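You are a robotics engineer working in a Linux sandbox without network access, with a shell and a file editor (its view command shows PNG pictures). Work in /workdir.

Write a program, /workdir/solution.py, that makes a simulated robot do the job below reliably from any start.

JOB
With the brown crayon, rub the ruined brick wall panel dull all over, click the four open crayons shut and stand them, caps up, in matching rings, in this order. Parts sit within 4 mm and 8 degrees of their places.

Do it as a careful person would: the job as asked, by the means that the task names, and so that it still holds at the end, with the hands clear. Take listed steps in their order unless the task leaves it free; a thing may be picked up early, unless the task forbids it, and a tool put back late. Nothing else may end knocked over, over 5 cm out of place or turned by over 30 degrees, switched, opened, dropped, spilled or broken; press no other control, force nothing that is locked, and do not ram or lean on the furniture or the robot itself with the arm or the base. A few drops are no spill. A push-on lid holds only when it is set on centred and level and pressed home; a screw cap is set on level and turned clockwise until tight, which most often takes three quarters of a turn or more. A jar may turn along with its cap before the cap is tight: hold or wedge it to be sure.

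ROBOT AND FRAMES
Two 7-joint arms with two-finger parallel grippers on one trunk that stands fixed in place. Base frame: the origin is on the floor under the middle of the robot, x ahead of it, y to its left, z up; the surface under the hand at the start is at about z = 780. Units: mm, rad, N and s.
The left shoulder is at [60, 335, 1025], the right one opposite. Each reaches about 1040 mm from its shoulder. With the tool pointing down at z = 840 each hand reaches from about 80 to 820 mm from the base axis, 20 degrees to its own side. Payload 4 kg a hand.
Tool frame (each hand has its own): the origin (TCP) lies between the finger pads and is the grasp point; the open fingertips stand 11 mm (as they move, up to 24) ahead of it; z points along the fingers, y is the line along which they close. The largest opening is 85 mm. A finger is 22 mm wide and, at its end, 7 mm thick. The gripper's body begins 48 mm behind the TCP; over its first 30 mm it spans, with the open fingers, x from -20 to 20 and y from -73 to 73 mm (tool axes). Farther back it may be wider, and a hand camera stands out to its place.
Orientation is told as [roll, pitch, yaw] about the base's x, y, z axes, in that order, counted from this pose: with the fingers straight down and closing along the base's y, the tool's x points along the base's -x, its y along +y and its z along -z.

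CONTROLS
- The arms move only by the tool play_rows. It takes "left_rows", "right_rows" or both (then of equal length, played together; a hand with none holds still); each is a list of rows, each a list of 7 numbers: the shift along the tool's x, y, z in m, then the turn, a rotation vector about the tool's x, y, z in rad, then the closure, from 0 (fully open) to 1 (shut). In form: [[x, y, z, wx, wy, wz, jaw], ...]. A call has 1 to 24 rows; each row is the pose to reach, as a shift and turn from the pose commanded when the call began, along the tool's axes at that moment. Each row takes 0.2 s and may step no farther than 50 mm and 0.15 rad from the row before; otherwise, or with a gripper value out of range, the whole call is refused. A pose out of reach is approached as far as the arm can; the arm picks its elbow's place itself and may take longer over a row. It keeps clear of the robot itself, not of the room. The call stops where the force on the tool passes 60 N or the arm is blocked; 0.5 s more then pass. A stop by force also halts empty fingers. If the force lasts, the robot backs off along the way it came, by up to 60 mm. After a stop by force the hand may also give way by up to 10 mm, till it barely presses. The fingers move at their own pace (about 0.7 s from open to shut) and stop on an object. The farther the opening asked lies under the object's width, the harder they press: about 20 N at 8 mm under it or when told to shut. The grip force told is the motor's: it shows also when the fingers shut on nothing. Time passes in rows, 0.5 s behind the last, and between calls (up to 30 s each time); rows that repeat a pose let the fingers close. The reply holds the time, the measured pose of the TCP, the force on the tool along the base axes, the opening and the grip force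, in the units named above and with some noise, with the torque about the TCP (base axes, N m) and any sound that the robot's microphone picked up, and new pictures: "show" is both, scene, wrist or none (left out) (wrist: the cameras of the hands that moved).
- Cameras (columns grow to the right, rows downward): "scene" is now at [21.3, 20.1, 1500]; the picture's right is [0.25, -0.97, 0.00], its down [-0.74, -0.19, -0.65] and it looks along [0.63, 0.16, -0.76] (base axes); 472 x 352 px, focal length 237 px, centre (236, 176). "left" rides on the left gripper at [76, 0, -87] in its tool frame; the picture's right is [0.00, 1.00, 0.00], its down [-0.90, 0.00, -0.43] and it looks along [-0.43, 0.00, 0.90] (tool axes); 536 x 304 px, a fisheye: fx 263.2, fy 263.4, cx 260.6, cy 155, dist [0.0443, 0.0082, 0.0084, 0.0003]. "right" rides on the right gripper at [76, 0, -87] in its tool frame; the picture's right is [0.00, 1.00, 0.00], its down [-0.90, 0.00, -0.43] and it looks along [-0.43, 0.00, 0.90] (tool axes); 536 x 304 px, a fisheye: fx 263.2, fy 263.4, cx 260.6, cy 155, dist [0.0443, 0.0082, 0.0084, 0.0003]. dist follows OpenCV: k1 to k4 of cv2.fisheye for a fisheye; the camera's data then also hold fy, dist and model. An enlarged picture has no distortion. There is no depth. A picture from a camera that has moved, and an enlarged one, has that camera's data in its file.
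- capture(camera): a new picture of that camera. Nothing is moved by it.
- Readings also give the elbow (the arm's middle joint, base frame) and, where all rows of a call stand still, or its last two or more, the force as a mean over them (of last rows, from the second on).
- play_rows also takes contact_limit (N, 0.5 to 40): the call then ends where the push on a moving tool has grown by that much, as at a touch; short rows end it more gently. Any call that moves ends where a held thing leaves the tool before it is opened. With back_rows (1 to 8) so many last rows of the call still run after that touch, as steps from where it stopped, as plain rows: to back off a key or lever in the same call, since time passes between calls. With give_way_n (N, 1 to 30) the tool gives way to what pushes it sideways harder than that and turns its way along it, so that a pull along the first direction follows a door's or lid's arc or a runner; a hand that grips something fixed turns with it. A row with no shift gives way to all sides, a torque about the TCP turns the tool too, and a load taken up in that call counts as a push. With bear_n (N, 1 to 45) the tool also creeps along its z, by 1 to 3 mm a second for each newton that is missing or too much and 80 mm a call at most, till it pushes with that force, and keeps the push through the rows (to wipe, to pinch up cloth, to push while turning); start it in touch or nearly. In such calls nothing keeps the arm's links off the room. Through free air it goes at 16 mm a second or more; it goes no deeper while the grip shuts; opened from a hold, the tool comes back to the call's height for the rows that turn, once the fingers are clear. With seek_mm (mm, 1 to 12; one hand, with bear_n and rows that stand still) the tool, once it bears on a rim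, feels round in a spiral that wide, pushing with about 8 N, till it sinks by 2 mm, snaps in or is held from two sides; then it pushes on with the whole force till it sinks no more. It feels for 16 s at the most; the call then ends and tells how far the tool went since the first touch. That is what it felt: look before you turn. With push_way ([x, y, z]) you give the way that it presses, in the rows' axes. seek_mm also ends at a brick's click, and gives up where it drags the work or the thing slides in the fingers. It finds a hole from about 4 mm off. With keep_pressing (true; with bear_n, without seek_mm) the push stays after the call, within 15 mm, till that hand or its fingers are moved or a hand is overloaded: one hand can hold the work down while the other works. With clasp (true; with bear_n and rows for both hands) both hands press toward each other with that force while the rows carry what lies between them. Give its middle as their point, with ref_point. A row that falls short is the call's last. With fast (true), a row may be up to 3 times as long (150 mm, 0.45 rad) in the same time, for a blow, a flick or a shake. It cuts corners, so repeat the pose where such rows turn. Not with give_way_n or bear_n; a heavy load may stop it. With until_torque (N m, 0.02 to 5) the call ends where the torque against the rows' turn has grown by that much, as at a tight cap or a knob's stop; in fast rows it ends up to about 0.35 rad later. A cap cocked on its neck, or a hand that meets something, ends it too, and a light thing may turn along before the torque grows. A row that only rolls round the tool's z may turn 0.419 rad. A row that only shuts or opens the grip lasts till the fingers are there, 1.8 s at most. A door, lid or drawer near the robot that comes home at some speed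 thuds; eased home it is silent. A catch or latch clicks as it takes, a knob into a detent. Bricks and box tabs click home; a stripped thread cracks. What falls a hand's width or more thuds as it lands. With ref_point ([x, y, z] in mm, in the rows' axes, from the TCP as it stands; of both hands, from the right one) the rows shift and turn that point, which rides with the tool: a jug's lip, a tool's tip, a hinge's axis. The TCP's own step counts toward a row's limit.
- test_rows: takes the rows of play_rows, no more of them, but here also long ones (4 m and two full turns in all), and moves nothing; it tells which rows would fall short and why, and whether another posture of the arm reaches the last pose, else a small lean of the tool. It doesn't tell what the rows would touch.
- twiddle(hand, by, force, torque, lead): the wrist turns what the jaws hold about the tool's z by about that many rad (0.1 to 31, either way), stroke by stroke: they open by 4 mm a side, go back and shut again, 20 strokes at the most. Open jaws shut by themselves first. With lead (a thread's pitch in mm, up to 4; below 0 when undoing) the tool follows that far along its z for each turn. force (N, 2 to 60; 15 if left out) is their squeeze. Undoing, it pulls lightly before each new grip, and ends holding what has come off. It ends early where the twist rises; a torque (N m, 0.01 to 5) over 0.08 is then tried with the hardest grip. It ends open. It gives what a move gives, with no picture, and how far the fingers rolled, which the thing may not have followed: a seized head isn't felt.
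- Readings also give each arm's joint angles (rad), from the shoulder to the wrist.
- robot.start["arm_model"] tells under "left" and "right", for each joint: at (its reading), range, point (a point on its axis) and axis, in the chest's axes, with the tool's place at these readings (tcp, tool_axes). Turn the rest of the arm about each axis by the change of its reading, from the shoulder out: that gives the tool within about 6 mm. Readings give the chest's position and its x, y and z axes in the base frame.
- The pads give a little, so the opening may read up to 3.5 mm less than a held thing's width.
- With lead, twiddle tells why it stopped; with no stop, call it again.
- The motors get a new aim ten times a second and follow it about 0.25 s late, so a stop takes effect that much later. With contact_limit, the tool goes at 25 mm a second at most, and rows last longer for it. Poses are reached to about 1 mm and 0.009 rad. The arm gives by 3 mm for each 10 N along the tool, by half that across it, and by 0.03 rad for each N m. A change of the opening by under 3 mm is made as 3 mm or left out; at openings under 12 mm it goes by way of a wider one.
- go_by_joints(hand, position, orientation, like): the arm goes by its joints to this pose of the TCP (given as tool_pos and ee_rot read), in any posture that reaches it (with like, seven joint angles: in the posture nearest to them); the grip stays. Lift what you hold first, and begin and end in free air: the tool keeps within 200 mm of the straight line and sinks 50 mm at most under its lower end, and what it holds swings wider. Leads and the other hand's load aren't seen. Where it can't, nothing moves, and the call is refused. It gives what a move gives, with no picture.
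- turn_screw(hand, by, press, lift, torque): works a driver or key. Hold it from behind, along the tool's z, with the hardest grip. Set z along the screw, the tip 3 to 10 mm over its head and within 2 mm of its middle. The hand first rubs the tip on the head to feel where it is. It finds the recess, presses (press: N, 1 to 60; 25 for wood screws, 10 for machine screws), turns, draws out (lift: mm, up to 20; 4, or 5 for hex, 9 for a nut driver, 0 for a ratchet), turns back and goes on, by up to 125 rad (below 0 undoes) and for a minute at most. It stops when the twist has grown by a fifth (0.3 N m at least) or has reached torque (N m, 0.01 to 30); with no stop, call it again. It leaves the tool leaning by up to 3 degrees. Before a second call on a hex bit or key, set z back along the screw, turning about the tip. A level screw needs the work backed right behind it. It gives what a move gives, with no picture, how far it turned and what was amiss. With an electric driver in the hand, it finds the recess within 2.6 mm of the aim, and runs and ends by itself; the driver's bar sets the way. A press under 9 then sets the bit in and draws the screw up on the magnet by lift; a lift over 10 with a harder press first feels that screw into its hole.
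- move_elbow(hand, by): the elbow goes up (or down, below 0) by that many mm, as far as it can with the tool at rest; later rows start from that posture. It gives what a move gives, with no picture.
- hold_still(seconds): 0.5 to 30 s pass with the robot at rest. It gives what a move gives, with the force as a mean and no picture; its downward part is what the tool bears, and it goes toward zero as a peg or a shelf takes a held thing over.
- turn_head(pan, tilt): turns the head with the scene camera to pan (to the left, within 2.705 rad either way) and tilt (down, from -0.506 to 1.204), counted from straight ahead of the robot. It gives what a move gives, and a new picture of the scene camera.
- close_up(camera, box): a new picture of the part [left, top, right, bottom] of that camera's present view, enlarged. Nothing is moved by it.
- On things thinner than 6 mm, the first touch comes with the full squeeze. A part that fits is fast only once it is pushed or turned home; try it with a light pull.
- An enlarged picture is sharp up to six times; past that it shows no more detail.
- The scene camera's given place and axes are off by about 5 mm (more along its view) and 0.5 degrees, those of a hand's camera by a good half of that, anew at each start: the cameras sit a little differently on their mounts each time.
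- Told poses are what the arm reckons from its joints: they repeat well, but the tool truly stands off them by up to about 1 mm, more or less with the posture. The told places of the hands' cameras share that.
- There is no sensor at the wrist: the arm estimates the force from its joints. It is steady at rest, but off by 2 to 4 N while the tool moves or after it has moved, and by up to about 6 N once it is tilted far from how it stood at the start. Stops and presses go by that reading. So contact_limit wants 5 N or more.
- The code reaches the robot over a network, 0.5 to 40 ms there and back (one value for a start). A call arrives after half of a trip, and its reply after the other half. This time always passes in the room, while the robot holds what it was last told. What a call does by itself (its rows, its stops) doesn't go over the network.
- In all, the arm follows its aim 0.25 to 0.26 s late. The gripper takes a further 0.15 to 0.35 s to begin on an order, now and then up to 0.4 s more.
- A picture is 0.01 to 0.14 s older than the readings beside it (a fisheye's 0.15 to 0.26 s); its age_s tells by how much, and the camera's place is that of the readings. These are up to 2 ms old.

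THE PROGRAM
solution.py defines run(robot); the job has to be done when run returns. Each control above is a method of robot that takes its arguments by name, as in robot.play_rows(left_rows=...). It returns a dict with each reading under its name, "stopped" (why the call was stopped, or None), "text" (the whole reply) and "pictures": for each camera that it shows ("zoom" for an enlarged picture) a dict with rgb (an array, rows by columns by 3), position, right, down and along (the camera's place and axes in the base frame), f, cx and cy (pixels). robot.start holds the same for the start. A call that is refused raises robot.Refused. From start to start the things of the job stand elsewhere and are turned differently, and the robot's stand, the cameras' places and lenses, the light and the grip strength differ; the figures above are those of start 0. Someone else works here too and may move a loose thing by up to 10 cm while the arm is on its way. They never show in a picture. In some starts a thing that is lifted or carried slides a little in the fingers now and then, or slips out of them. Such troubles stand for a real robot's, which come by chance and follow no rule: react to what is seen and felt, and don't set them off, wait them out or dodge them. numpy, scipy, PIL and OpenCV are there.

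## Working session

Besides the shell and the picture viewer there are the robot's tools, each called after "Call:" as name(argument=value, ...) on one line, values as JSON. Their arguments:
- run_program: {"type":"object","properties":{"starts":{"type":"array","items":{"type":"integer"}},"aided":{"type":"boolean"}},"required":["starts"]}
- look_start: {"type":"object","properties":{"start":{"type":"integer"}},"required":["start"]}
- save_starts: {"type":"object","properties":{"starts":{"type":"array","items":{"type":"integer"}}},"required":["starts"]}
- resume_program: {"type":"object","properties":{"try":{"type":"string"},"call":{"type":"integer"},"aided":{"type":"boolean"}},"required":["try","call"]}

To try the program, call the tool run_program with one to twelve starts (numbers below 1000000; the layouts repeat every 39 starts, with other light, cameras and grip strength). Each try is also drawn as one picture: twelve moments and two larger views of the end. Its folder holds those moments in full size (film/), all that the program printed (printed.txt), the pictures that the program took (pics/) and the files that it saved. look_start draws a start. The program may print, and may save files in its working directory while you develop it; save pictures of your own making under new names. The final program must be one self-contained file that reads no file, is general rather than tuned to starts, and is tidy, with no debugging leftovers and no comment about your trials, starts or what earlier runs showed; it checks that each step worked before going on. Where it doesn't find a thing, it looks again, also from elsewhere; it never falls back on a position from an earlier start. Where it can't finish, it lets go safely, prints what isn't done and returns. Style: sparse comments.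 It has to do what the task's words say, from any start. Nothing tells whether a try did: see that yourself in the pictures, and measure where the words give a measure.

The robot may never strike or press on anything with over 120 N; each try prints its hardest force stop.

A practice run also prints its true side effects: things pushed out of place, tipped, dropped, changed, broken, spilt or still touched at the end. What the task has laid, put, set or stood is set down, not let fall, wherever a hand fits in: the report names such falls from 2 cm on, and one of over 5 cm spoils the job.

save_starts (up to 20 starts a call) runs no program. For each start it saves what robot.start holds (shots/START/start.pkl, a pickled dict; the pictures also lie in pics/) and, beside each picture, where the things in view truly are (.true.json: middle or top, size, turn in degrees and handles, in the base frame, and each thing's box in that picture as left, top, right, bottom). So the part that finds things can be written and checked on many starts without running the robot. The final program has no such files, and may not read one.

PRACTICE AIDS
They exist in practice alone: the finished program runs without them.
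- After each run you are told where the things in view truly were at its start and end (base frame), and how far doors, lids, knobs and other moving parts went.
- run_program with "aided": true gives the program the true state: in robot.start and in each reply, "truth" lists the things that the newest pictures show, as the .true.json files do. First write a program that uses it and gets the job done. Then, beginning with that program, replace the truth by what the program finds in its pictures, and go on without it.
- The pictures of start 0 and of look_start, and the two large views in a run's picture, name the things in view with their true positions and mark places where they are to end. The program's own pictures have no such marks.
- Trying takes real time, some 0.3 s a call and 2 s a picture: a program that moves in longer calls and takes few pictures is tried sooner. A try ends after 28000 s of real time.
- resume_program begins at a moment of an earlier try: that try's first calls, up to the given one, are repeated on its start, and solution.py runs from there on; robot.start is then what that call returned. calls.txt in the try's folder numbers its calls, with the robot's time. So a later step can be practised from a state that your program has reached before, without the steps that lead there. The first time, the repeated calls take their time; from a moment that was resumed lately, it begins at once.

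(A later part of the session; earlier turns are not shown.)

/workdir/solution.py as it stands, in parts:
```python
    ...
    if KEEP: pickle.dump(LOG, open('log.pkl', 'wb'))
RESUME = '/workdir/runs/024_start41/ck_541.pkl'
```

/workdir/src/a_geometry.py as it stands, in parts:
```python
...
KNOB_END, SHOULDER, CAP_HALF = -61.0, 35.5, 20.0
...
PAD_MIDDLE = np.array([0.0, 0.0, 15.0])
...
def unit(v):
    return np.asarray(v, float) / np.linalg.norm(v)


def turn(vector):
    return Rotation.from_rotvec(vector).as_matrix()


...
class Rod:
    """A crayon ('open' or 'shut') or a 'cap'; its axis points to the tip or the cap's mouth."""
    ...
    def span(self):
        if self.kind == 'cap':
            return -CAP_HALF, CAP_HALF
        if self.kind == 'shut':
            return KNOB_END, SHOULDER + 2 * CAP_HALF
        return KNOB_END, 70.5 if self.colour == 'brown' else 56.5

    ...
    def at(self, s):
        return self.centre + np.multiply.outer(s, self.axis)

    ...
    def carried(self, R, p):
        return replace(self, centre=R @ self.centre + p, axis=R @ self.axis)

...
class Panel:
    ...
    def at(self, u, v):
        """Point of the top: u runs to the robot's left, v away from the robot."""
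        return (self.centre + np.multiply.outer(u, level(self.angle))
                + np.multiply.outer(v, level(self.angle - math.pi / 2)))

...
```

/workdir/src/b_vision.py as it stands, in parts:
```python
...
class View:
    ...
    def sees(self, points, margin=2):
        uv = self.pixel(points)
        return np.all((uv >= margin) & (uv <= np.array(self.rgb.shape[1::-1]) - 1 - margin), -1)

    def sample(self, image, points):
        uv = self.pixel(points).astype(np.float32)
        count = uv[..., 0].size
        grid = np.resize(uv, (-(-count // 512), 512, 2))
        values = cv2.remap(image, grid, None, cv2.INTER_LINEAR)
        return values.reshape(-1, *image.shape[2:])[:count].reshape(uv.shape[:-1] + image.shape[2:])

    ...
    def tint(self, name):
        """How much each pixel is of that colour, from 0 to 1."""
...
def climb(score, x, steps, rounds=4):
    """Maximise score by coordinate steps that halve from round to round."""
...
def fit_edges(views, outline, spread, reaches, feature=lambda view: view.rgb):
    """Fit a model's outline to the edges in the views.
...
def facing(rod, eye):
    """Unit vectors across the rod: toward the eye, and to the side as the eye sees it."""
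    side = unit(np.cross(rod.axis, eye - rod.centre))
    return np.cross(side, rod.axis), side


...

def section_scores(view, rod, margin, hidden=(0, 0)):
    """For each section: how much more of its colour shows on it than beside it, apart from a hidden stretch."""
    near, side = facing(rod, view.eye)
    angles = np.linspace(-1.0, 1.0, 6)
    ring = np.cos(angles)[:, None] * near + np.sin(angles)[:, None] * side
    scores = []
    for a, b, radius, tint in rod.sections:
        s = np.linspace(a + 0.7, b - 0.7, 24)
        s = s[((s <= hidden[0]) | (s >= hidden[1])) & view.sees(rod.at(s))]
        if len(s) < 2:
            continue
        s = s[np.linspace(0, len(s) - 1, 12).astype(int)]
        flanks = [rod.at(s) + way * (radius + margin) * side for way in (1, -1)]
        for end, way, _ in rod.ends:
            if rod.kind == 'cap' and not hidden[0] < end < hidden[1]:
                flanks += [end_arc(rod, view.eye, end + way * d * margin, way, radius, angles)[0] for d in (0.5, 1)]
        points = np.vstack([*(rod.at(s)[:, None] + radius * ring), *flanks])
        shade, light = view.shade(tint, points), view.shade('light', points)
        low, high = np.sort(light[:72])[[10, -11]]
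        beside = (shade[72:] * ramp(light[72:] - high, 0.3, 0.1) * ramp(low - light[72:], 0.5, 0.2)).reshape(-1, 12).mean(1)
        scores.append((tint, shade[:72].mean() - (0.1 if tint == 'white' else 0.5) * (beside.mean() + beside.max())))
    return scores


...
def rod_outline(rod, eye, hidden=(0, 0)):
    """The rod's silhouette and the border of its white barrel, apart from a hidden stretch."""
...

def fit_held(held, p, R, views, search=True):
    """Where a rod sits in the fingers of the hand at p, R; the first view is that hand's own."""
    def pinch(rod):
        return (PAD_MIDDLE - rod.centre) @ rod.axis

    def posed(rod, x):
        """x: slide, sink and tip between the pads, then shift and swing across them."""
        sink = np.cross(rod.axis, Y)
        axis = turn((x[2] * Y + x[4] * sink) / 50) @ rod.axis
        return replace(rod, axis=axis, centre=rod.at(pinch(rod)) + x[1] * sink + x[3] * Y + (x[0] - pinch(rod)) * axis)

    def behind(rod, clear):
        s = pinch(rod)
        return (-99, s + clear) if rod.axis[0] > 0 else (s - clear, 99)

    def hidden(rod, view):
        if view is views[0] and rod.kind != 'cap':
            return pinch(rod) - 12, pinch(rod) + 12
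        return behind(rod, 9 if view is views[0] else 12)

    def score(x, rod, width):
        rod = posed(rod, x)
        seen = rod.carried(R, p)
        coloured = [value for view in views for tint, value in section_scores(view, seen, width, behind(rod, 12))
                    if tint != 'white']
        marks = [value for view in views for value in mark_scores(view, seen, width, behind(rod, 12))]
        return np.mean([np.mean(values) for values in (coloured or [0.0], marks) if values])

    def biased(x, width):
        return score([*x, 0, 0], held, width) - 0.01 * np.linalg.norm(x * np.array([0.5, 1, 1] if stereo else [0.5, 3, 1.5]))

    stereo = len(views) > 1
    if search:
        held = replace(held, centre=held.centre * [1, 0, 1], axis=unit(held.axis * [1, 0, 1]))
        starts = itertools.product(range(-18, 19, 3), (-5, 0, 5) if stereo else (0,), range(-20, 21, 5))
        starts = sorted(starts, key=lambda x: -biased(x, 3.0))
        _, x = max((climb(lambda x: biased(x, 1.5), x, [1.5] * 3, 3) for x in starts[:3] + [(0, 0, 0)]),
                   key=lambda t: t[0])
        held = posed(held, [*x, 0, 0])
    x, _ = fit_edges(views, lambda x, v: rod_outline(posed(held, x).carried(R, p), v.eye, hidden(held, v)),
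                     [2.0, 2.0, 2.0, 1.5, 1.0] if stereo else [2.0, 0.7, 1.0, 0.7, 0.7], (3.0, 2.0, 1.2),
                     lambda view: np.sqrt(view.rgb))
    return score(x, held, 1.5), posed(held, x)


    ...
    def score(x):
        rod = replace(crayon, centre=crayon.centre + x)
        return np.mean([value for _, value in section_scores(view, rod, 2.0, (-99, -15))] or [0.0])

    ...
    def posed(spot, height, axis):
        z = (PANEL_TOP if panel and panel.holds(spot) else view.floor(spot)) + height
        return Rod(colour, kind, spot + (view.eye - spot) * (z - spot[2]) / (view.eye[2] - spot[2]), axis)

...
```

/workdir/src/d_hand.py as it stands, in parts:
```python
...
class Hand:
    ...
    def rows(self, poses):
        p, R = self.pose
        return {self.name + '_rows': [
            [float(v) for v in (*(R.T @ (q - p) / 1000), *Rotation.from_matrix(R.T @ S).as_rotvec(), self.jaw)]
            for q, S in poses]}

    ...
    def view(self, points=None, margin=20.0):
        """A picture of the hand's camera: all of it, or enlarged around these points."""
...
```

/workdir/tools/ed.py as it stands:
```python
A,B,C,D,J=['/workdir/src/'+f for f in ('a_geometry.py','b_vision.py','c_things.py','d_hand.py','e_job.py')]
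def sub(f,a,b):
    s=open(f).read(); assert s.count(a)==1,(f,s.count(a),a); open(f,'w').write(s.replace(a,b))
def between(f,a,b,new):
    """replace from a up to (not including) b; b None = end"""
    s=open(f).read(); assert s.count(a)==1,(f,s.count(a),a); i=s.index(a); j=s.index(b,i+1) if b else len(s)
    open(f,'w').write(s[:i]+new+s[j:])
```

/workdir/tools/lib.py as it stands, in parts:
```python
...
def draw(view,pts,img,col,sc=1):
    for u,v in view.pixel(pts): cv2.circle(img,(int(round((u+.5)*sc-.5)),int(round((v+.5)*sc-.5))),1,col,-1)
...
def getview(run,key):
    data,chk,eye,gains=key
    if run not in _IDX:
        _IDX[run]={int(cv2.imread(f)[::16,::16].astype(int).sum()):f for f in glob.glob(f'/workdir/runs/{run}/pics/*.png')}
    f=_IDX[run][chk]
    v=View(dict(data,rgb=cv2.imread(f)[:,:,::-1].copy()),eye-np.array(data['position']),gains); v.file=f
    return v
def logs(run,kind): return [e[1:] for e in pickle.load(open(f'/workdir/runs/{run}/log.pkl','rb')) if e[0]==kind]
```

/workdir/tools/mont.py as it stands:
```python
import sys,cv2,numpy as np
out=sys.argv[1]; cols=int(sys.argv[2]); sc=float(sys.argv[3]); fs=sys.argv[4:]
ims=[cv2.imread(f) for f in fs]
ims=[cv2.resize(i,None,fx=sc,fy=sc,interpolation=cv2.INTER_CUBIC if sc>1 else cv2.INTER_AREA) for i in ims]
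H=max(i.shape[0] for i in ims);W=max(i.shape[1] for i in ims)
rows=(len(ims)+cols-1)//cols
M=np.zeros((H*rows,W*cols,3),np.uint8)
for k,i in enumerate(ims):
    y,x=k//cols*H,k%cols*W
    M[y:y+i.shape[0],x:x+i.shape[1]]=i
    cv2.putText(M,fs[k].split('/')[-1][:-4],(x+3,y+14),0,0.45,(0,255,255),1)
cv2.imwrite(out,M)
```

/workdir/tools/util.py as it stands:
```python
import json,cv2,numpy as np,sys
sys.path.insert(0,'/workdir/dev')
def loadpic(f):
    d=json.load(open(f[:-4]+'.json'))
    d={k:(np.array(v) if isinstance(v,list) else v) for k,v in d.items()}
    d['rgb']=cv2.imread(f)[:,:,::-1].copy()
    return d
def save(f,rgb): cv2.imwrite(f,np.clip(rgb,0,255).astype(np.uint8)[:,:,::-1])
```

```bash
cd /workdir && sed -n 125,150p runs/024_start45/printed.txt | cut -c1-230; for s in 41 45 46; do echo == $s; grep -h "mouth" runs/024_start$s/printed.txt | cut -c1-170; done; ls runs/024_start45/pics | tr '\n' ' ' | sed 's/[0-9]*_[a-z]*.json//g' | cut -c1-1500
```

```text
[382 724s]    held brown cap n2 sc 0.74 prior-true [ 0.8 -0.5  0.3  0.8 -0.3] fit-true [ 0.2 -0.4  0.4  1.3 -0.9] 22.1
[385 726s]    held brown crayon n2 sc 1.00 prior-true [ 0.5 -1.   0.3  0.9  0.2] fit-true [ 1.  -0.8  0.5 -0.1 -0. ] 22.1
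[385 726s]    held brown cap n2 sc 0.77 prior-true [ 0.2  0.2  0.2 -0.9  0.3] fit-true [ 0.6  0.1  0.4 -1.3  0.7] 22.1
[389 729s]    held brown crayon n2 sc 0.99 prior-true [ 1.  -0.8  0.5 -0.1 -0. ] fit-true [ 0.7 -0.7  0.5 -0.1  0. ] 22.1
[389 729s]    held brown cap n2 sc 0.72 prior-true [ 0.5 -1.1  0.8  0.4 -0.2] fit-true [ 0.3 -1.1  0.8  0.7 -0.5] 22.1
[392 732s]   q [ 0.5  1.1 -0.2  1.  -0.3  1.8  1. ] [1.1 0.4 0.3 2.3 0.5 0.2 0.3]
[393 734s]   feel right False short [-0.3  0.2  0.3] z 849.8 F [ 1.4 -0.8 -0.2] [-0.1 -2.7  0. ] mouth 45.8 FL [ 0.9 -2.1 -2.6]
[394 735s]   feel right False short [ 0.4 -0.9 -0.6] z 848.7 F [-0.1 -2.7  0. ] [-0.9 -3.6 -0.7] mouth 34.9 FL [ 0.2 -0.9 -1.9]
[395 737s] heard snap
[395 737s]   feel right True short [  0.9 -21.1  -0.3] z 848.0 F [-0.9 -3.6 -0.7] [-0.1 -3.7 -1.8] mouth 33.9 FL [ 0.9 -1.7 -0.7]
[398 741s] == lay left
[403 752s]    held brown crayon n1 sc 0.98 prior-true [ 1.9 -0.9  0.9 -0.4 -0.2] fit-true [-0.5  0.4  0.3  1.   0.1] 22.1
[405 754s]   feel left True short [-0.  -0.8 13.9] z 805.6 F [ 1.4 -1.6 -1.2] [ 1.  -1.7 -0.1] 
[409 759s] == cap yellow
[412 768s] noreach right hand would fall short: row 8, 9, 10, 11, 12 (row 8: joint 7 at its end (1 is at the shoulder); short by 20.0 mm and 1.798 rad; no clear posture 
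[413 768s] noreach right hand would fall short: row 8, 9, 10, 11, 12 (row 8: joint 4 at its end (1 is at the shoulder); short by 12.0 mm and 0.017 rad; no clear posture 
[414 768s] noreach right hand would fall short: row 8, 9, 10, 11, 12 (row 8: joint 7 at its end (1 is at the shoulder); short by 17.0 mm and 1.623 rad; no clear posture 
[415 768s] noreach right hand would fall short: row 9, 10, 11, 12 (row 9: joint 4 at its end (1 is at the shoulder); short by 35.0 mm and 0.035 rad; no clear posture rea
[416 768s] noreach right hand would fall short: row 8, 9, 10, 11, 12 (row 8: joint 7 at its end (1 is at the shoulder); short by 17.0 mm and 1.518 rad; another posture o
[420 775s] look right yellow crayon True sc 0.81 [ 826.2 -172.   793.5] -90 err [-2.   1.1  0.7] axerr [-0.  -0.2 -0. ]
[424 784s]   feel right True short [ 0.1  0.4 13.2] z 814.9 F [ 1.6 -0.2  0.6] [-0.4 -0.8  0.4] 
[426 786s]   feel right True short [ 0.1 -0.1 12.7] z 814.4 F [-0.2 -1.  -0.5] [-0.5 -1.1  1.5] 
[429 790s] took right yellow crayon roll 0.17 gap 15.0 40.9 [ 0.  -0.  21.8] [-10.  -0.  -0.] q [ 0.2  1.4  0.2  0.  -0.1  1.5  1.4]
[429 790s] == lay right
[432 795s]    held yellow crayon n1 sc 0.87 prior-true [ 2.3 -1.  -0.4  0.2  0.3] fit-true [ 2.2 -0.1 -0.8  0.9 -0.4] 
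[434 798s]   feel right True short [ 0.8  0.4 14.4] z 808.8 F [-1.  -0.3 -1.8] [-0.5 -0.5  2.2] 
== 41
[260 580s]   feel right False short [-0.2 -0.6 -0.4] z 842.5 F [ 2.  -1.4  0.7] [ 3.5 -4.  -0.1] mouth 46.8 FL [-2.3  0.9  3.2]
[261 582s]   feel right True short [ 0.2 -4.5 -1. ] z 842.8 F [ 3.5 -4.  -0.1] [ 3.4 -0.6  0.4] mouth 38.5 FL [-2.  -1.1  0.9]
[262 583s]   feel right True short [  0.3 -21.7  -1.5] z 841.8 F [ 3.4 -0.6  0.4] [ 3.  -0.8 -2. ] mouth 36.5 FL [-1.3 -2.   1.6]
[263 585s]   feel right True short [  0.1 -27.1  -1.1] z 841.4 F [ 3.  -0.8 -2. ] [ 1.6 -1.5  0. ] mouth 31.1 FL [-1.9 -1.1  0.4]
[352 713s]   feel right False short [ 0.2 -0.3  0.1] z 848.9 F [ 1.7  0.5 -0.5] [ 0.5 -0.6 -1.1] mouth 46.3 FL [-1.  -1.9  0.2]
[353 715s]   feel right False short [-0.5 -1.2 -0.4] z 848.6 F [ 0.5 -0.6 -1.1] [ 2.7 -2.3  0.6] mouth 35.3 FL [-0.7  0.2  0.4]
[354 716s]   feel right True short [  0.9 -21.4  -1. ] z 848.0 F [ 2.7 -2.3  0.6] [ 1.8 -1.6 -0.1] mouth 34.2 FL [-1.1 -0.9 -0.3]
[441 844s]   feel right False short [0.1 0.2 0.1] z 848.9 F [3.4 0.8 0.4] [ 2.1 -1.5  1.4] mouth 45.7 FL [-1.7 -2.4 -0.9]
[442 845s]   feel right False short [-0.8 -4.6 -0.8] z 848.2 F [ 2.1 -1.5  1.4] [ 2.8 -5.2  1.7] mouth 41.5 FL [-2.3  4.7 -0.4]
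[443 847s]   feel right True short [  0.7 -18.6  -0.2] z 848.1 F [ 2.8 -5.2  1.7] [ 2.9  0.9 -0.4] mouth 35.0 FL [-1.4 -1.7  0.2]
[525 964s]   feel right False short [-0.1  0.1 -0.4] z 849.0 F [ 2.2 -0.9 -0.3] [2.3 1.1 0.5] mouth 45.9 FL [-1.4 -1.9 -0.3]
[526 965s]   feel right False short [-0.1 -1.3 -0.3] z 849.1 F [2.3 1.1 0.5] [ 1.4 -2.2  1.6] mouth 35.3 FL [-0.2 -1.1  0.8]
[527 967s]   feel right True short [ -0.1 -20.4  -0.8] z 848.3 F [ 1.4 -2.2  1.6] [ 2.9 -0.9 -1.4] mouth 34.3 FL [-2.7 -1.9  1. ]
== 45
[272 586s]   feel right True short [  0.4 -16.5  -0.4] z 842.4 F [ 2.4 -1.6  1.5] [ 1.6 -2.3  1.8] mouth 64.2 FL [ 0.3 -1.9 -2. ]
[288 601s]   feel right True short [  0.6 -16.1   0.1] z 842.9 F [ 1.4 -2.3  0.5] [-0.2 -3.2  2.2] mouth 63.7 FL [ 1.1 -3.  -2. ]
[304 615s]   feel right True short [  0.1 -12.3  -0.6] z 841.7 F [ 1.1 -1.5  0.8] [ 0.5 -2.3  0.6] mouth 60.5 FL [-0.1 -1.9 -1.7]
[314 632s]   feel left True short [-0.1  0.3 15.7] z 805.4 F [ 0.3 -1.2 -0.4] [ 0.  -0.2  0.8] mouth 10.4 FL [ 0.  -0.2  0.8]
[375 718s]   feel right True short [  0.7 -11.   -0.3] z 849.4 F [-1.8  1.2  1. ] [-0.4 -1.8  0. ] mouth 56.9 FL [ 1.  -2.2 -2.7]
[393 734s]   feel right False short [-0.3  0.2  0.3] z 849.8 F [ 1.4 -0.8 -0.2] [-0.1 -2.7  0. ] mouth 45.8 FL [ 0.9 -2.1 -2.6]
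[394 735s]   feel right False short [ 0.4 -0.9 -0.6] z 848.7 F [-0.1 -2.7  0. ] [-0.9 -3.6 -0.7] mouth 34.9 FL [ 0.2 -0.9 -1.9]
[395 737s]   feel right True short [  0.9 -21.1  -0.3] z 848.0 F [-0.9 -3.6 -0.7] [-0.1 -3.7 -1.8] mouth 33.9 FL [ 0.9 -1.7 -0.7]
[483 869s]   feel right False short [-0.3 -0.9 -0.3] z 854.0 F [0.9 0.9 0. ] [ 0.5 -2.3 -0.3] mouth 47.0 FL [ 0.7 -2.6 -1.9]
[484 870s]   feel right False short [ 0.1 -0.6  0.1] z 854.1 F [ 0.5 -2.3 -0.3] [ 0.5 -4.3 -1.1] mouth 34.6 FL [ 0.7 -1.2 -1.9]
[485 872s]   feel right True short [  1.1 -20.9  -0.6] z 852.8 F [ 0.5 -4.3 -1.1] [ 0.8 -2.7 -1.5] mouth 33.6 FL [ 0.3 -1.8 -0.8]
[565 987s]   feel right False short [-0.2 -0.2 -0. ] z 851.0 F [ 1.8 -1.3 -0.8] [ 0.  -1.9 -0.3] mouth 46.2 FL [ 1.  -2.1 -2.1]
[566 988s]   feel right False short [-0.2 -2.  -1. ] z 850.0 F [ 0.  -1.9 -0.3] [ 2.2 -6.7 -1. ] mouth 37.7 FL [ 0.6  1.7 -1.1]
[567 990s]   feel right True short [  1.3 -21.8  -0.5] z 849.4 F [ 2.2 -6.7 -1. ] [-1.4 -2.7 -2.3] mouth 37.0 FL [ 0.5 -1.8 -1.1]
[653 1118s]   feel right False short [-0.6 -0.4 -0.3] z 852.6 F [ 0.3 -1.3 -0.2] [-0.7 -3.5  0.1] mouth 46.4 FL [ 1.2 -3.1 -1.1]
[654 1119s]   feel right True short [ 0.7 -4.8  0.1] z 852.7 F [-0.7 -3.5  0.1] [ 0.7 -3.8 -1.5] mouth 42.4 FL [ 1.4 -1.2 -0.6]
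[655 1121s]   feel right True short [  0.3 -15.9  -0.9] z 851.3 F [ 0.7 -3.8 -1.5] [ 0.3 -0.2 -3.8] mouth 35.2 FL [ 1.  -1.3  0.7]
== 46
[313 646s]   feel right False short [-0.7 -0.1 -0.8] z 850.9 F [-1.6 -0.9 -1.7] [-2.7 -1.7 -1.4] mouth 46.0 FL [ 1.2 -1.4  2.5]
[314 647s]   feel right False short [-0.2 -1.2 -0.1] z 851.4 F [-2.7 -1.7 -1.4] [-0.3 -4.4 -0.1] mouth 35.9 FL [0.7 1.9 3.2]
[315 649s]   feel right True short [  1.1 -21.4  -0.3] z 850.5 F [-0.3 -4.4 -0.1] [ 0.6 -2.9 -1.8] mouth 34.5 FL [ 1.6 -0.6  3.4]
[396 774s]   feel right False short [ 0.1 -0.4 -0.4] z 851.2 F [-1.  -1.  -2.1] [-2.2 -1.  -2.7] mouth 46.2 FL [ 1.7 -0.8  0.3]
[397 775s]   feel right False short [ 0.1 -1.4  0.3] z 851.5 F [-2.2 -1.  -2.7] [ 1.  -2.5 -3.1] mouth 36.5 FL [0.4 1.2 0.8]
[398 777s]   feel right True short [  1.  -21.8  -0.4] z 850.2 F [ 1.  -2.5 -3.1] [ 1.  -1.6 -3.6] mouth 35.2 FL [0.5 0.5 2.7]
[479 894s]   feel right False short [-0.7 -0.1 -0.1] z 853.0 F [ 0.7 -0.9 -2.2] [-0.2 -1.2 -1.7] mouth 46.1 FL [1.8 0.  0.7]
[480 895s]   feel right False short [-0.1 -0.8 -0. ] z 853.0 F [-0.2 -1.2 -1.7] [-1.2 -3.  -1.4] mouth 34.7 FL [2.  1.3 1. ]
[481 897s]   feel right True short [  0.8 -19.8  -1.1] z 851.7 F [-1.2 -3.  -1.4] [ 0.2 -1.7 -4. ] mouth 33.6 FL [ 1.5 -1.5  1.4]
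[562 1019s]   feel right False short [-0.4 -0.1  1. ] z 852.7 F [-1.7 -2.1 -0.8] [-1.4 -1.9 -2.2] mouth 46.0 FL [ 1.6  0.5 -0.9]
[563 1021s]   feel right False short [ 0.1 -0.9 -0.4] z 851.2 F [-1.4 -1.9 -2.2] [-1.8 -4.5 -1. ] mouth 34.9 FL [0.8 1.1 1. ]
[564 1023s]   feel right True short [  0.3 -20.8  -0.6] z 850.2 F [-1.8 -4.5 -1. ] [-1.6 -3.1 -3.4] mouth 34.1 FL [0.9 0.6 1.8]
 000_left.png  000_right.png  000_scene.png  004_zoom.png  007_left.png  011_zoom.png  015_right.png  021_left.png  022_zoom.png  023_zoom.png  024_zoom.png  025_zoom.png  027_zoom.png  028_zoom.png  030_zoom.png  031_zoom.png  032_zoom.png  038_right.png  039_zoom.png  040_zoom.png  042_zoom.png  049_zoom.png  054_zoom.png  069_zoom.png  081_zoom.png  095_zoom.png  101_left.png  105_zoom.png  124_left.png  125_zoom.png  143_left.png  144_zoom.png  162_left.png  168_zoom.png  181_zoom.png  194_zoom.png  199_right.png  203_zoom.png  220_right.png  221_zoom.png  238_right.png  239_zoom.png  255_right.png  261_zoom.png  276_zoom.png  290_zoom.png  301_zoom.png  302_zoom.png  307_zoom.png  308_zoom.png  311_zoom.png  312_zoom.png  322_zoom.png  323_zoom.png  327_zoom.png  328_zoom.png  338_zoom.png  339_zoom.png  343_zoom.png  344_zoom.png  357_zoom.png  368_zoom.png  381_zoom.png  395_zoom.png  406_zoom.png  407_zoom.png  410_zoom.png  411_zoom.png  413_zoom.png  414_zoom.png  417_zoom.png  418_zoom.png  429_zoom.png  430_zoom.png  432_zoom.png  433_zoom.png  436_zoom.png  437_zoom.png  451_zoom.png  469_zoom.png  481_zoom.png  493_zoom.png  508_zoom.png  520_zoom.png  521_zoom.png  524_zoom.png  525_zoom.png  529_zoom.png  530_zoom.png  544_zoom.png  558_zoom.png  568_zoom.png  580_zoom.png  593_zoom.png  604_zoom.png  605_zoom.png  608_zoom.png  609_zoom.png  613_zoom.png  614_zoom.png  629_zoom.png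  643_zoom.png  654_zoom.png  665_zoom.png  678_zoom.png  690_zoom.png  691_zoo
```

```bash
cd /workdir && cat > tools/ovl.py <<'E'
exec(open('/workdir/tools/lib.py').read())
run=sys.argv[1]; calls=[int(c) for c in sys.argv[2:]]
L=logs(run,'held'); rows=[]
for c in calls:
    es=[e for e in L if e[-1]==c]
    keys=es[0][3]; views=[getview(run,k) for k in keys]
    ims=[np.uint8(255*np.clip(np.sqrt(v.rgb),0,1)).copy() for v in views]
    for h,p,R,vs,search,T,n in es:
        vv=[getview(run,k) for k in vs]
        sc,new=fit_held(Rod(**h),p,R,vv,search)
        print(c,new.name,round(sc,2),[v.file[-12:] for v in vv],new.carried(R,p).at(new.span[1]),new.carried(R,p).axis, [unit(new.carried(R,p).at(new.span[1])-v.eye) for v in vv])
        for v,im in zip(views,ims):
            draw(v,rod_outline(new.carried(R,p),v.eye)[0],im,(0,255,0))
    rows.append(np.hstack(ims+[ims[0]*0]*(2-len(ims))))
cv2.imwrite('/tmp/m.png',np.vstack(rows)[:,:,::-1])
E
python3 tools/ovl.py 024_start45 268 371
```

```text
268 brown crayon 0.74 ['311_zoom.png', '312_zoom.png'] [369.99 -70.06 834.97] [ 0.01 -1.    0.  ] [array([-0.77,  0.1 , -0.63]), array([ 0.29,  0.49, -0.82])]
268 brown cap 0.68 ['312_zoom.png', '311_zoom.png'] [369.78 -76.02 835.14] [-0.02  1.    0.01] [array([ 0.29,  0.46, -0.84]), array([-0.77,  0.05, -0.63])]
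371 brown crayon 1.0 ['417_zoom.png', '418_zoom.png'] [371.02 -70.62 835.69] [ 0.02 -1.    0.01] [array([-0.77,  0.09, -0.63]), array([ 0.33, -0.35, -0.87])]
371 brown cap 0.81 ['418_zoom.png', '417_zoom.png'] [370.54 -75.98 835.44] [-0.02  1.   -0.02] [array([ 0.32, -0.39, -0.86]), array([-0.77,  0.04, -0.63])]
```

View /tmp/m.png

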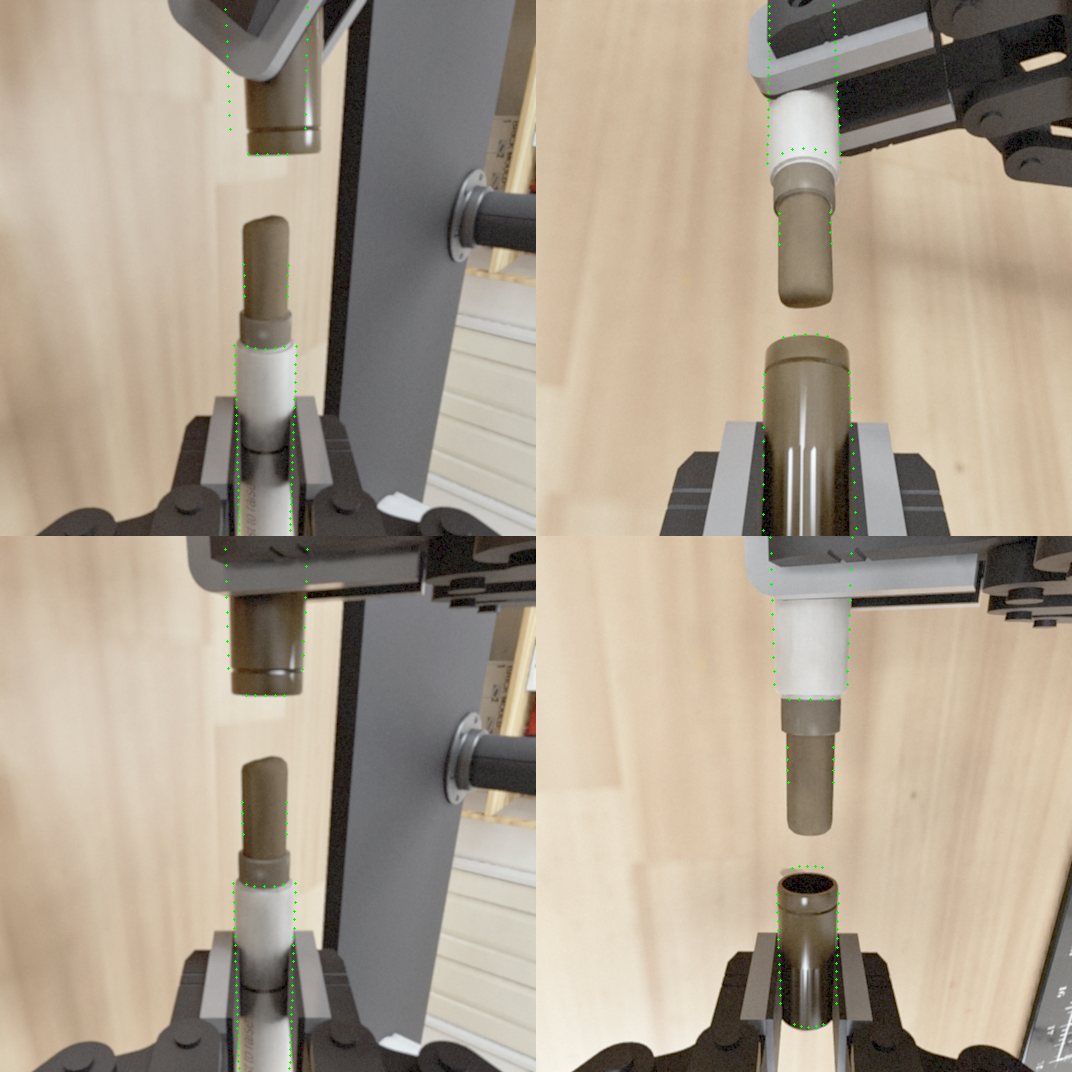

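```bash
cd /workdir && cat > /tmp/t.py <<'E'
exec(open('/workdir/tools/lib.py').read())
run='024_start45'
L=logs(run,'held'); ims=[]
for c in (259,265,268):
    h,p,R,vs,search,T,n=[e for e in L if e[-1]==c][1]
    vv=[getview(run,k) for k in vs]; held=Rod(**h)
    sink=np.cross(held.axis,Y); pin=(PAD_MIDDLE-held.centre)@held.axis
    print(c,search,held.centre,held.axis,pin)
    for d in range(-6,4):
        r=replace(held,centre=held.centre+d*sink).carried(R,p)
        print(d,[[round(float(s),2) for _,s in section_scores(v,r,w,(-99,pin+12))] for w in (1.5,3) for v in vv])
    ims.append(np.hstack([np.uint8(255*vv[1].rgb.clip(0,1))[:,:,::-1],cv2.cvtColor(np.uint8(255*vv[1].tint('brown')),cv2.COLOR_GRAY2BGR)]))
cv2.imwrite('/tmp/m.png',cv2.resize(np.vstack(ims[:2]),None,fx=.8,fy=.8))
E
python3 /tmp/t.py
```

```text
259 True [ 5.17  0.   20.33] [0.63 0.   0.77] -7.39265244925152
-6 [[0.71], [-0.46], [0.71], [0.2]]
-5 [[0.74], [-0.38], [0.74], [-0.36]]
-4 [[0.75], [0.24], [0.75], [0.24]]
-3 [[0.8], [0.3], [0.8], [0.3]]
-2 [[0.83], [0.28], [0.83], [0.28]]
-1 [[0.83], [0.34], [0.83], [0.34]]
0 [[0.86], [0.51], [0.86], [0.51]]
1 [[0.91], [0.5], [0.91], [0.51]]
2 [[0.92], [-0.04], [0.92], [0.61]]
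3 [[0.92], [-0.03], [0.92], [0.32]]
265 True [ 3.75 -0.38 19.32] [0.61 0.01 0.8 ] -5.705227547624334
-6 [[0.8], [-0.2], [0.8], [0.45]]
-5 [[0.83], [0.53], [0.78], [0.16]]
-4 [[0.84], [0.54], [0.77], [0.54]]
-3 [[0.91], [0.54], [0.91], [0.54]]
-2 [[0.92], [0.51], [0.92], [0.51]]
-1 [[0.92], [0.53], [0.92], [0.53]]
0 [[0.98], [0.46], [0.98], [0.46]]
1 [[1.0], [0.52], [1.0], [0.53]]
2 [[1.0], [0.45], [1.0], [0.57]]
3 [[0.67], [0.24], [1.0], [0.43]]
268 False [ 4.   -0.02 19.  ] [ 0.6  -0.01  0.8 ] -5.602651644036645
-6 [[0.71], [-0.36], [0.67], [0.37]]
-5 [[0.83], [0.28], [0.8], [0.44]]
-4 [[0.83], [0.49], [0.74], [0.49]]
-3 [[0.9], [0.51], [0.88], [0.51]]
-2 [[0.92], [0.43], [0.92], [0.43]]
-1 [[0.92], [0.51], [0.92], [0.51]]
0 [[0.98], [0.37], [0.98], [0.37]]
1 [[1.0], [0.45], [1.0], [0.45]]
2 [[1.0], [0.42], [1.0], [0.52]]
3 [[0.65], [0.28], [1.0], [0.42]]
```

View /tmp/m.png

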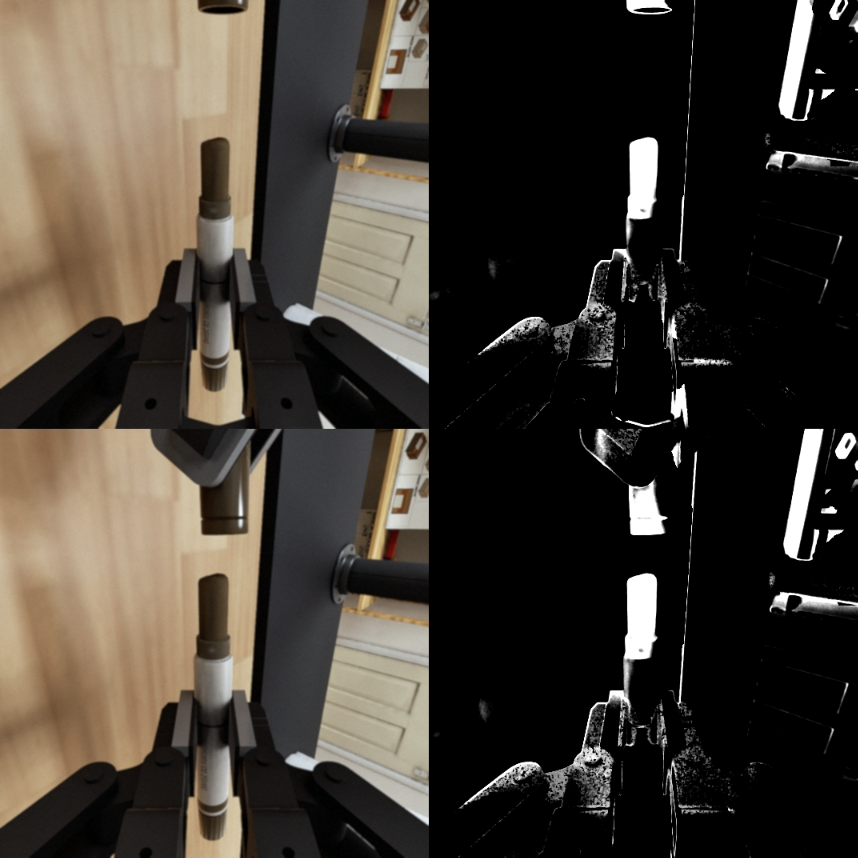

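```bash
cd /workdir && cat > tools/evh.py <<'E'
exec(open('/workdir/tools/lib.py').read())
from multiprocessing import Pool
cv2.setNumThreads(1)
RUNS=sys.argv[2:] or ['024_start41','024_start45','024_start46','025_start41']
NP=int(sys.argv[1])
def job(a):
    run,i=a; h,p,R,vs,search,T,n=logs(run,'held')[i]
    vv=[getview(run,k) for k in vs]; held=Rod(**h); true=Rod(**T)
    rng=np.random.default_rng(i); out=[]
    s=KNOB_END if held.kind=='shut' else 20 if held.kind=='cap' else 56
    pin=(PAD_MIDDLE-true.centre)@true.axis; sink=np.cross(true.axis,Y)
    if held.kind=='cap': true=replace(true,axis=unit(true.axis*[1,0,1]))
    for k in range(NP):
        x=rng.uniform(-1,1,3)*[8,4,0.2]*(1 if k else 0)
        ax=turn(x[2]*Y)@held.axis
        pr=replace(held,axis=ax,centre=held.at(pin)+x[1]*sink+(x[0]-pin)*ax)
        sc,new=fit_held(pr,p,R,vv,True)
        d=new.at(s)-true.at(s)
        out.append((sc,d@true.axis,d@sink,d[1],57.3*(new.axis-true.axis)@sink))
    return run,n,held.name,held.kind,np.array(out)
todo=[(r,i) for r in RUNS for i,e in enumerate(logs(r,'held')) if len(e[3])==2 and e[5] and e[4]]
t0=time.time()
with Pool(2) as P: res=P.map(job,todo,1)
bad=0;tot=0
for run,n,name,kind,o in res:
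    med=np.median(o,0); dev=np.hypot(o[:,2]-med[2],o[:,3]-med[3]); err=np.hypot(o[:,2],o[:,3])
    bad+=(err>2.6).sum(); tot+=len(o)
    if dev.max()>1 or err.max()>2.6 or o[:,0].min()<.4: print(run[4:],n,name,kind,'med',med,'sink',o[:,2],'tilt',o[:,4].round(0),'minsc',o[:,0].min().round(2))
print(len(res),'bad',bad,'of',tot,time.time()-t0)
E
python3 tools/evh.py 5
```

```text
start41 245 brown crayon open med [ 0.86  2.45 -2.18  1.   -0.89] sink [-2.18 -2.28 -1.54 -1.52 -2.41] tilt [-1. -2.  1.  2. -5.] minsc 0.69
start41 245 brown cap cap med [0.98 0.43 3.43 1.16 0.65] sink [3.43 1.28 4.21 4.9  0.76] tilt [ 1. -7.  4.  8. -9.] minsc 0.96
start41 251 brown cap cap med [0.74 0.03 1.3  0.73 0.07] sink [1.22 2.23 0.28 1.3  2.93] tilt [ 0. -3. -7.  1.  7.] minsc 0.69
start41 428 green cap cap med [ 0.72 -0.22 -1.35  0.88 -0.06] sink [-1.48 -1.99 -1.35 -0.34 -0.83] tilt [-0. -6.  1.  4. -1.] minsc 0.67
start41 512 red cap cap med [ 0.93  0.84 -0.79  1.3   0.46] sink [-0.88  0.76 -0.13 -0.8  -0.79] tilt [-0.  8. -1.  0.  1.] minsc 0.78
start45 259 brown crayon open med [ 0.73  2.99 -0.27 -0.59  0.9 ] sink [-0.27 -0.3  -0.26  0.47 -3.63] tilt [ 1.  1.  1.  8. -6.] minsc 0.52
start45 259 brown cap cap med [0.99 0.07 4.59 0.28 3.28] sink [4.36 5.44 4.59 4.91 2.62] tilt [ 2.  7.  3.  5. -5.] minsc 0.98
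start45 265 brown crayon open med [ 0.76  0.62 -0.59  0.07  1.01] sink [-0.59 -1.73 -1.71 -0.59 -0.59] tilt [ 1. -2. -2.  1.  1.] minsc 0.75
start45 265 brown cap cap med [0.71 0.84 3.05 0.1  2.26] sink [2.98 4.34 2.45 3.05 3.1 ] tilt [ 2. 11. -2.  2.  3.] minsc 0.71
start45 279 brown cap cap med [ 0.71 -0.13  2.06 -0.6  -2.34] sink [2.06 3.27 3.06 1.91 1.21] tilt [-2.  7.  7. -3. -9.] minsc 0.7
start45 295 brown cap cap med [ 0.71  0.78  2.68 -0.05  0.19] sink [2.41 3.06 2.16 2.68 3.91] tilt [-1.  3. -3.  0.  9.] minsc 0.7
start45 360 brown crayon open med [ 1.    0.85 -0.11  0.55  1.05] sink [-0.11  0.17 -0.38 -1.29  0.16] tilt [ 1.  5.  1. -6.  5.] minsc 1.0
start45 360 brown cap cap med [ 0.63 -2.52  2.85  0.42  0.3 ] sink [1.29 3.06 0.59 2.85 3.85] tilt [ 0.  0. -2.  3.  8.] minsc 0.5
start45 364 brown cap cap med [ 0.82  0.7   0.33  0.36 -0.1 ] sink [ 0.33  0.54 -0.37  0.37 -0.67] tilt [-0.  1. -2.  0. -4.] minsc 0.78
start45 470 yellow crayon open med [ 0.84  0.4  -1.06  0.45  0.99] sink [-1.04 -1.05 -1.24 -2.28 -1.06] tilt [ 1.  1.  0. -6.  1.] minsc 0.7
start45 474 yellow crayon open med [0.64 1.47 0.52 0.8  0.9 ] sink [ 0.46  0.55  0.52 -0.58  0.53] tilt [ 0.  1.  1. -6.  1.] minsc 0.64
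start45 552 green cap cap med [ 0.75 -0.24 -0.63  0.66  0.36] sink [-0.65 -0.73 -0.57 -0.63  0.7 ] tilt [ 0. -0.  1.  0.  7.] minsc 0.7
start45 556 green cap cap med [ 0.67  1.06 -0.66  0.66 -0.14] sink [-0.66 -1.72  0.15  0.13 -1.12] tilt [-0. -8.  3.  2. -5.] minsc 0.56
start45 641 red crayon open med [ 0.72  1.37 -2.14  1.83 -2.02] sink [-2.1  -1.38 -2.14 -2.23 -2.28] tilt [-2.  4. -2. -2. -2.] minsc 0.71
start46 300 brown cap cap med [ 0.36 -4.06  5.49 -0.86  1.76] sink [-2.8   5.93 -2.85  5.49  7.04] tilt [-1.  5. -1.  2.  8.] minsc 0.24
start46 391 yellow crayon open med [ 0.72  1.58  0.31 -0.19  0.21] sink [0.3  0.33 0.11 0.31 1.63] tilt [ 0.  0. -0.  0. 13.] minsc 0.65
start41 563 green crayon shut med [ 0.9   1.57 -2.32 -1.    6.07] sink [-1.23 -1.23 -2.32 -2.43 -2.33] tilt [-0. -0.  6.  7.  6.] minsc 0.82
start41 638 red crayon shut med [ 0.7   0.7  -2.52 -1.16  0.45] sink [-2.52 -2.53 -2.51 -2.52 -2.58] tilt [0. 0. 0. 0. 1.] minsc 0.7
62 bad 38 of 310 118.5747389793396
```

```bash
cd /workdir && cat > /tmp/e.py <<'E'
exec(open('/workdir/tools/ed.py').read())
sub(B,'''def fit_held(held, p, R, views, search=True):''','''def flank_contrasts(view, rod, width, hidden):
    """For each section in view: the step in colour across the weaker of its two flanks."""
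    _, side = facing(rod, view.eye)
    found = []
    for a, b, radius, _ in rod.sections:
        s = visible(view, rod, a + 1.5, b - 1.5, hidden)
        if len(s):
            across = np.outer([1, -1], radius + width * np.array([-1, -0.5, 0.5, 1]))
            colours = np.sqrt(view.sample(view.rgb, rod.at(s)[:, None, None] + across[..., None] * side))
            steps = np.linalg.norm(colours[:, :, :2] - colours[:, :, :1:-1], axis=-1)
            found.append(np.tanh(steps / 0.15).mean((0, 2)).min())
    return found


def fit_held(held, p, R, views, search=True):''')
sub(B,'''def section_scores(view''','''def visible(view, rod, a, b, hidden):
    """Twelve places between a and b that are in the picture and outside the hidden stretch, or none."""
    s = np.linspace(a, b, 24)
    s = s[((s <= hidden[0]) | (s >= hidden[1])) & view.sees(rod.at(s))]
    return s[np.linspace(0, len(s) - 1, 12 * (len(s) > 1)).astype(int)]


def section_scores(view''')
between(B,"        s = np.linspace(a + 0.7, b - 0.7, 24)","        flanks = [","""        s = visible(view, rod, a + 0.7, b - 0.7, hidden)
        if not len(s):
            continue
""")
between(B,"    def biased(x, width):","    x, _ = fit_edges(views, lambda x, v: rod_outline",'''    def guide(x, width):
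        rod = posed(held, [*x, 0, 0])
        flanks = [value for view in views for value in flank_contrasts(view, rod.carried(R, p), width, behind(rod, 14))]
        return (score([*x, 0, 0], held, max(width, 1.5)) + 0.7 * np.mean(flanks or [0.0])
                - 0.01 * np.linalg.norm(x * np.array([0.5, 1, 0.5] if stereo else [0.5, 3, 1.5])))

    stereo = len(views) > 1
    if search:
        held = replace(held, centre=held.centre * [1, 0, 1], axis=unit(held.axis * [1, 0, 1]))
        starts = itertools.product(range(-18, 19, 3), (-6, -3, 0, 3, 6) if stereo else (0,), range(-20, 21, 5))
        starts = sorted(starts, key=lambda x: -guide(x, 3.0))
        _, x = max((climb(lambda x: guide(x, 1.5), x, [1.5, 1.5, 3], 3) for x in starts[:3] + [(0, 0, 0)]),
                   key=lambda t: t[0])
        held = posed(held, [*x, 0, 0])
''')
sub(B,"(3.0, 2.0, 1.2),\n                     lambda view: np.sqrt","(2.5, 1.8, 1.2),\n                     lambda view: np.sqrt")
E
python3 /tmp/e.py; python3 tools/evh.py 5
```

```text
start41 245 brown cap cap med [0.99 0.44 4.1  1.16 3.92] sink [4.1  2.39 4.63 4.72 2.12] tilt [ 4. -3.  6.  7. -5.] minsc 0.98
start41 251 brown cap cap med [ 0.71  0.15 -0.36  0.66 -0.49] sink [ 1.3  -0.41 -0.36 -0.4  -0.32] tilt [ 1. -1. -0. -1. -0.] minsc 0.71
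start45 259 brown cap cap med [0.99 0.06 4.62 0.28 3.4 ] sink [4.37 5.3  4.62 4.88 2.78] tilt [ 2.  6.  3.  5. -5.] minsc 0.98
start45 295 brown cap cap med [ 0.73  0.81 -0.89 -0.08 -3.4 ] sink [-0.99 -0.77 -0.96 -0.89  2.89] tilt [-4. -3. -4. -3.  4.] minsc 0.72
start45 360 brown cap cap med [ 0.78 -8.33  3.18  0.31  3.97] sink [-0.81 -0.9   3.18  3.74  3.84] tilt [-2. -3.  4.  5.  5.] minsc 0.51
start45 641 red crayon open med [ 0.71 -0.79 -2.14  1.79 -2.06] sink [-2.08 -2.12 -2.17 -2.14 -2.2 ] tilt [-2. -2. -2. -2. -2.] minsc 0.71
start46 300 brown cap cap med [ 0.34 -3.82  6.14 -0.8   6.46] sink [-2.81  6.14 -2.78  6.17  6.14] tilt [-1.  6. -0.  7.  8.] minsc 0.26
start41 563 green crayon shut med [ 0.82  1.34 -1.23 -0.97 -0.35] sink [-1.19 -1.23 -1.28 -2.32 -1.18] tilt [-0. -0. -0.  6. -0.] minsc 0.63
start41 638 red crayon shut med [ 0.86  2.25 -2.58 -0.95  0.53] sink [-2.53 -3.13 -2.57 -3.39 -2.58] tilt [0. 4. 1. 5. 1.] minsc 0.85
62 bad 28 of 310 185.13294076919556
```

```bash
cd /workdir && python3 tools/ovl.py 024_start46 300 && cp /tmp/m.png /tmp/m1.png && python3 tools/ovl.py 024_start45 360 && python3 tools/mont.py /tmp/m2.png 1 1 /tmp/m1.png /tmp/m.png; grep -n "\[30[0-9] \|\[29[0-9] " runs/024_start46/printed.txt | cut -c1-200
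```

```text
300 brown crayon 1.0 ['345_zoom.png', '346_zoom.png'] [369.35 -70.31 835.29] [ 0. -1.  0.] [array([-0.76,  0.12, -0.64]), array([ 0.34, -0.17, -0.92])]
300 brown cap 0.37 ['346_zoom.png', '345_zoom.png'] [367.7  -99.68 837.85] [-0.01  1.    0.02] [array([ 0.3 , -0.43, -0.85]), array([-0.77, -0.14, -0.62])]
360 brown crayon 1.0 ['406_zoom.png', '407_zoom.png'] [369.52 -71.38 835.36] [-0.02 -1.   -0.01] [array([-0.77,  0.11, -0.63]), array([ 0.34, -0.19, -0.92])]
360 brown cap 0.51 ['407_zoom.png', '406_zoom.png'] [ 367.63 -100.41  838.42] [-0.02  1.    0.07] [array([ 0.31, -0.43, -0.85]), array([-0.78, -0.16, -0.6 ])]
90:[292 619s]   feel left True short [0.9 0.6 7.9] z 803.9 F [ 0.  -0.5  0.2] [-1.9 -0.1  2.8] 
91:[295 623s] took left brown crayon roll 0.0 gap 14.0 27.1 [-7.6 -0.  17.8] [10. -0. -0.] q [ 0.2  0.7 -0.8  1.9  0.7  0.8  1.8]
92:[300 632s]    held brown crayon n2 sc 1.00 prior-true [-0.3 -0.4  0.1 -0.1  0.2] fit-true [-0.3 -0.4  0.7  1.2 -0.1] 27.5
93:[300 632s]    held brown cap n2 sc 0.38 prior-true [-0.7  0.1 -0.   0.9 -0.3] fit-true [-0.6 -2.5 -0.1 -0.6 -0.6] 27.5
94:[305 637s]    held brown crayon n2 sc 0.99 prior-true [-0.3 -0.4  0.9  1.5 -0.3] fit-true [-0.3 -0.7  0.6  1.6 -0.2] 27.5
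95:[305 637s]    held brown cap n2 sc 0.80 prior-true [-1.1 -2.9  0.  -1.6  0.6] fit-true [-0.3 -0.5 -0.3  0.8  0.8] 27.5
96:[309 640s]    held brown crayon n2 sc 0.96 prior-true [ 0.7 -0.7  0.7  1.5 -0.3] fit-true [0.7 0.3 0.5 0.4 0. ] 27.5
97:[309 640s]    held brown cap n2 sc 0.90 prior-true [ 0.1 -0.6 -0.3  0.5 -0.2] fit-true [ 0.4 -0.7 -0.5  0.4 -0. ] 27.5
```

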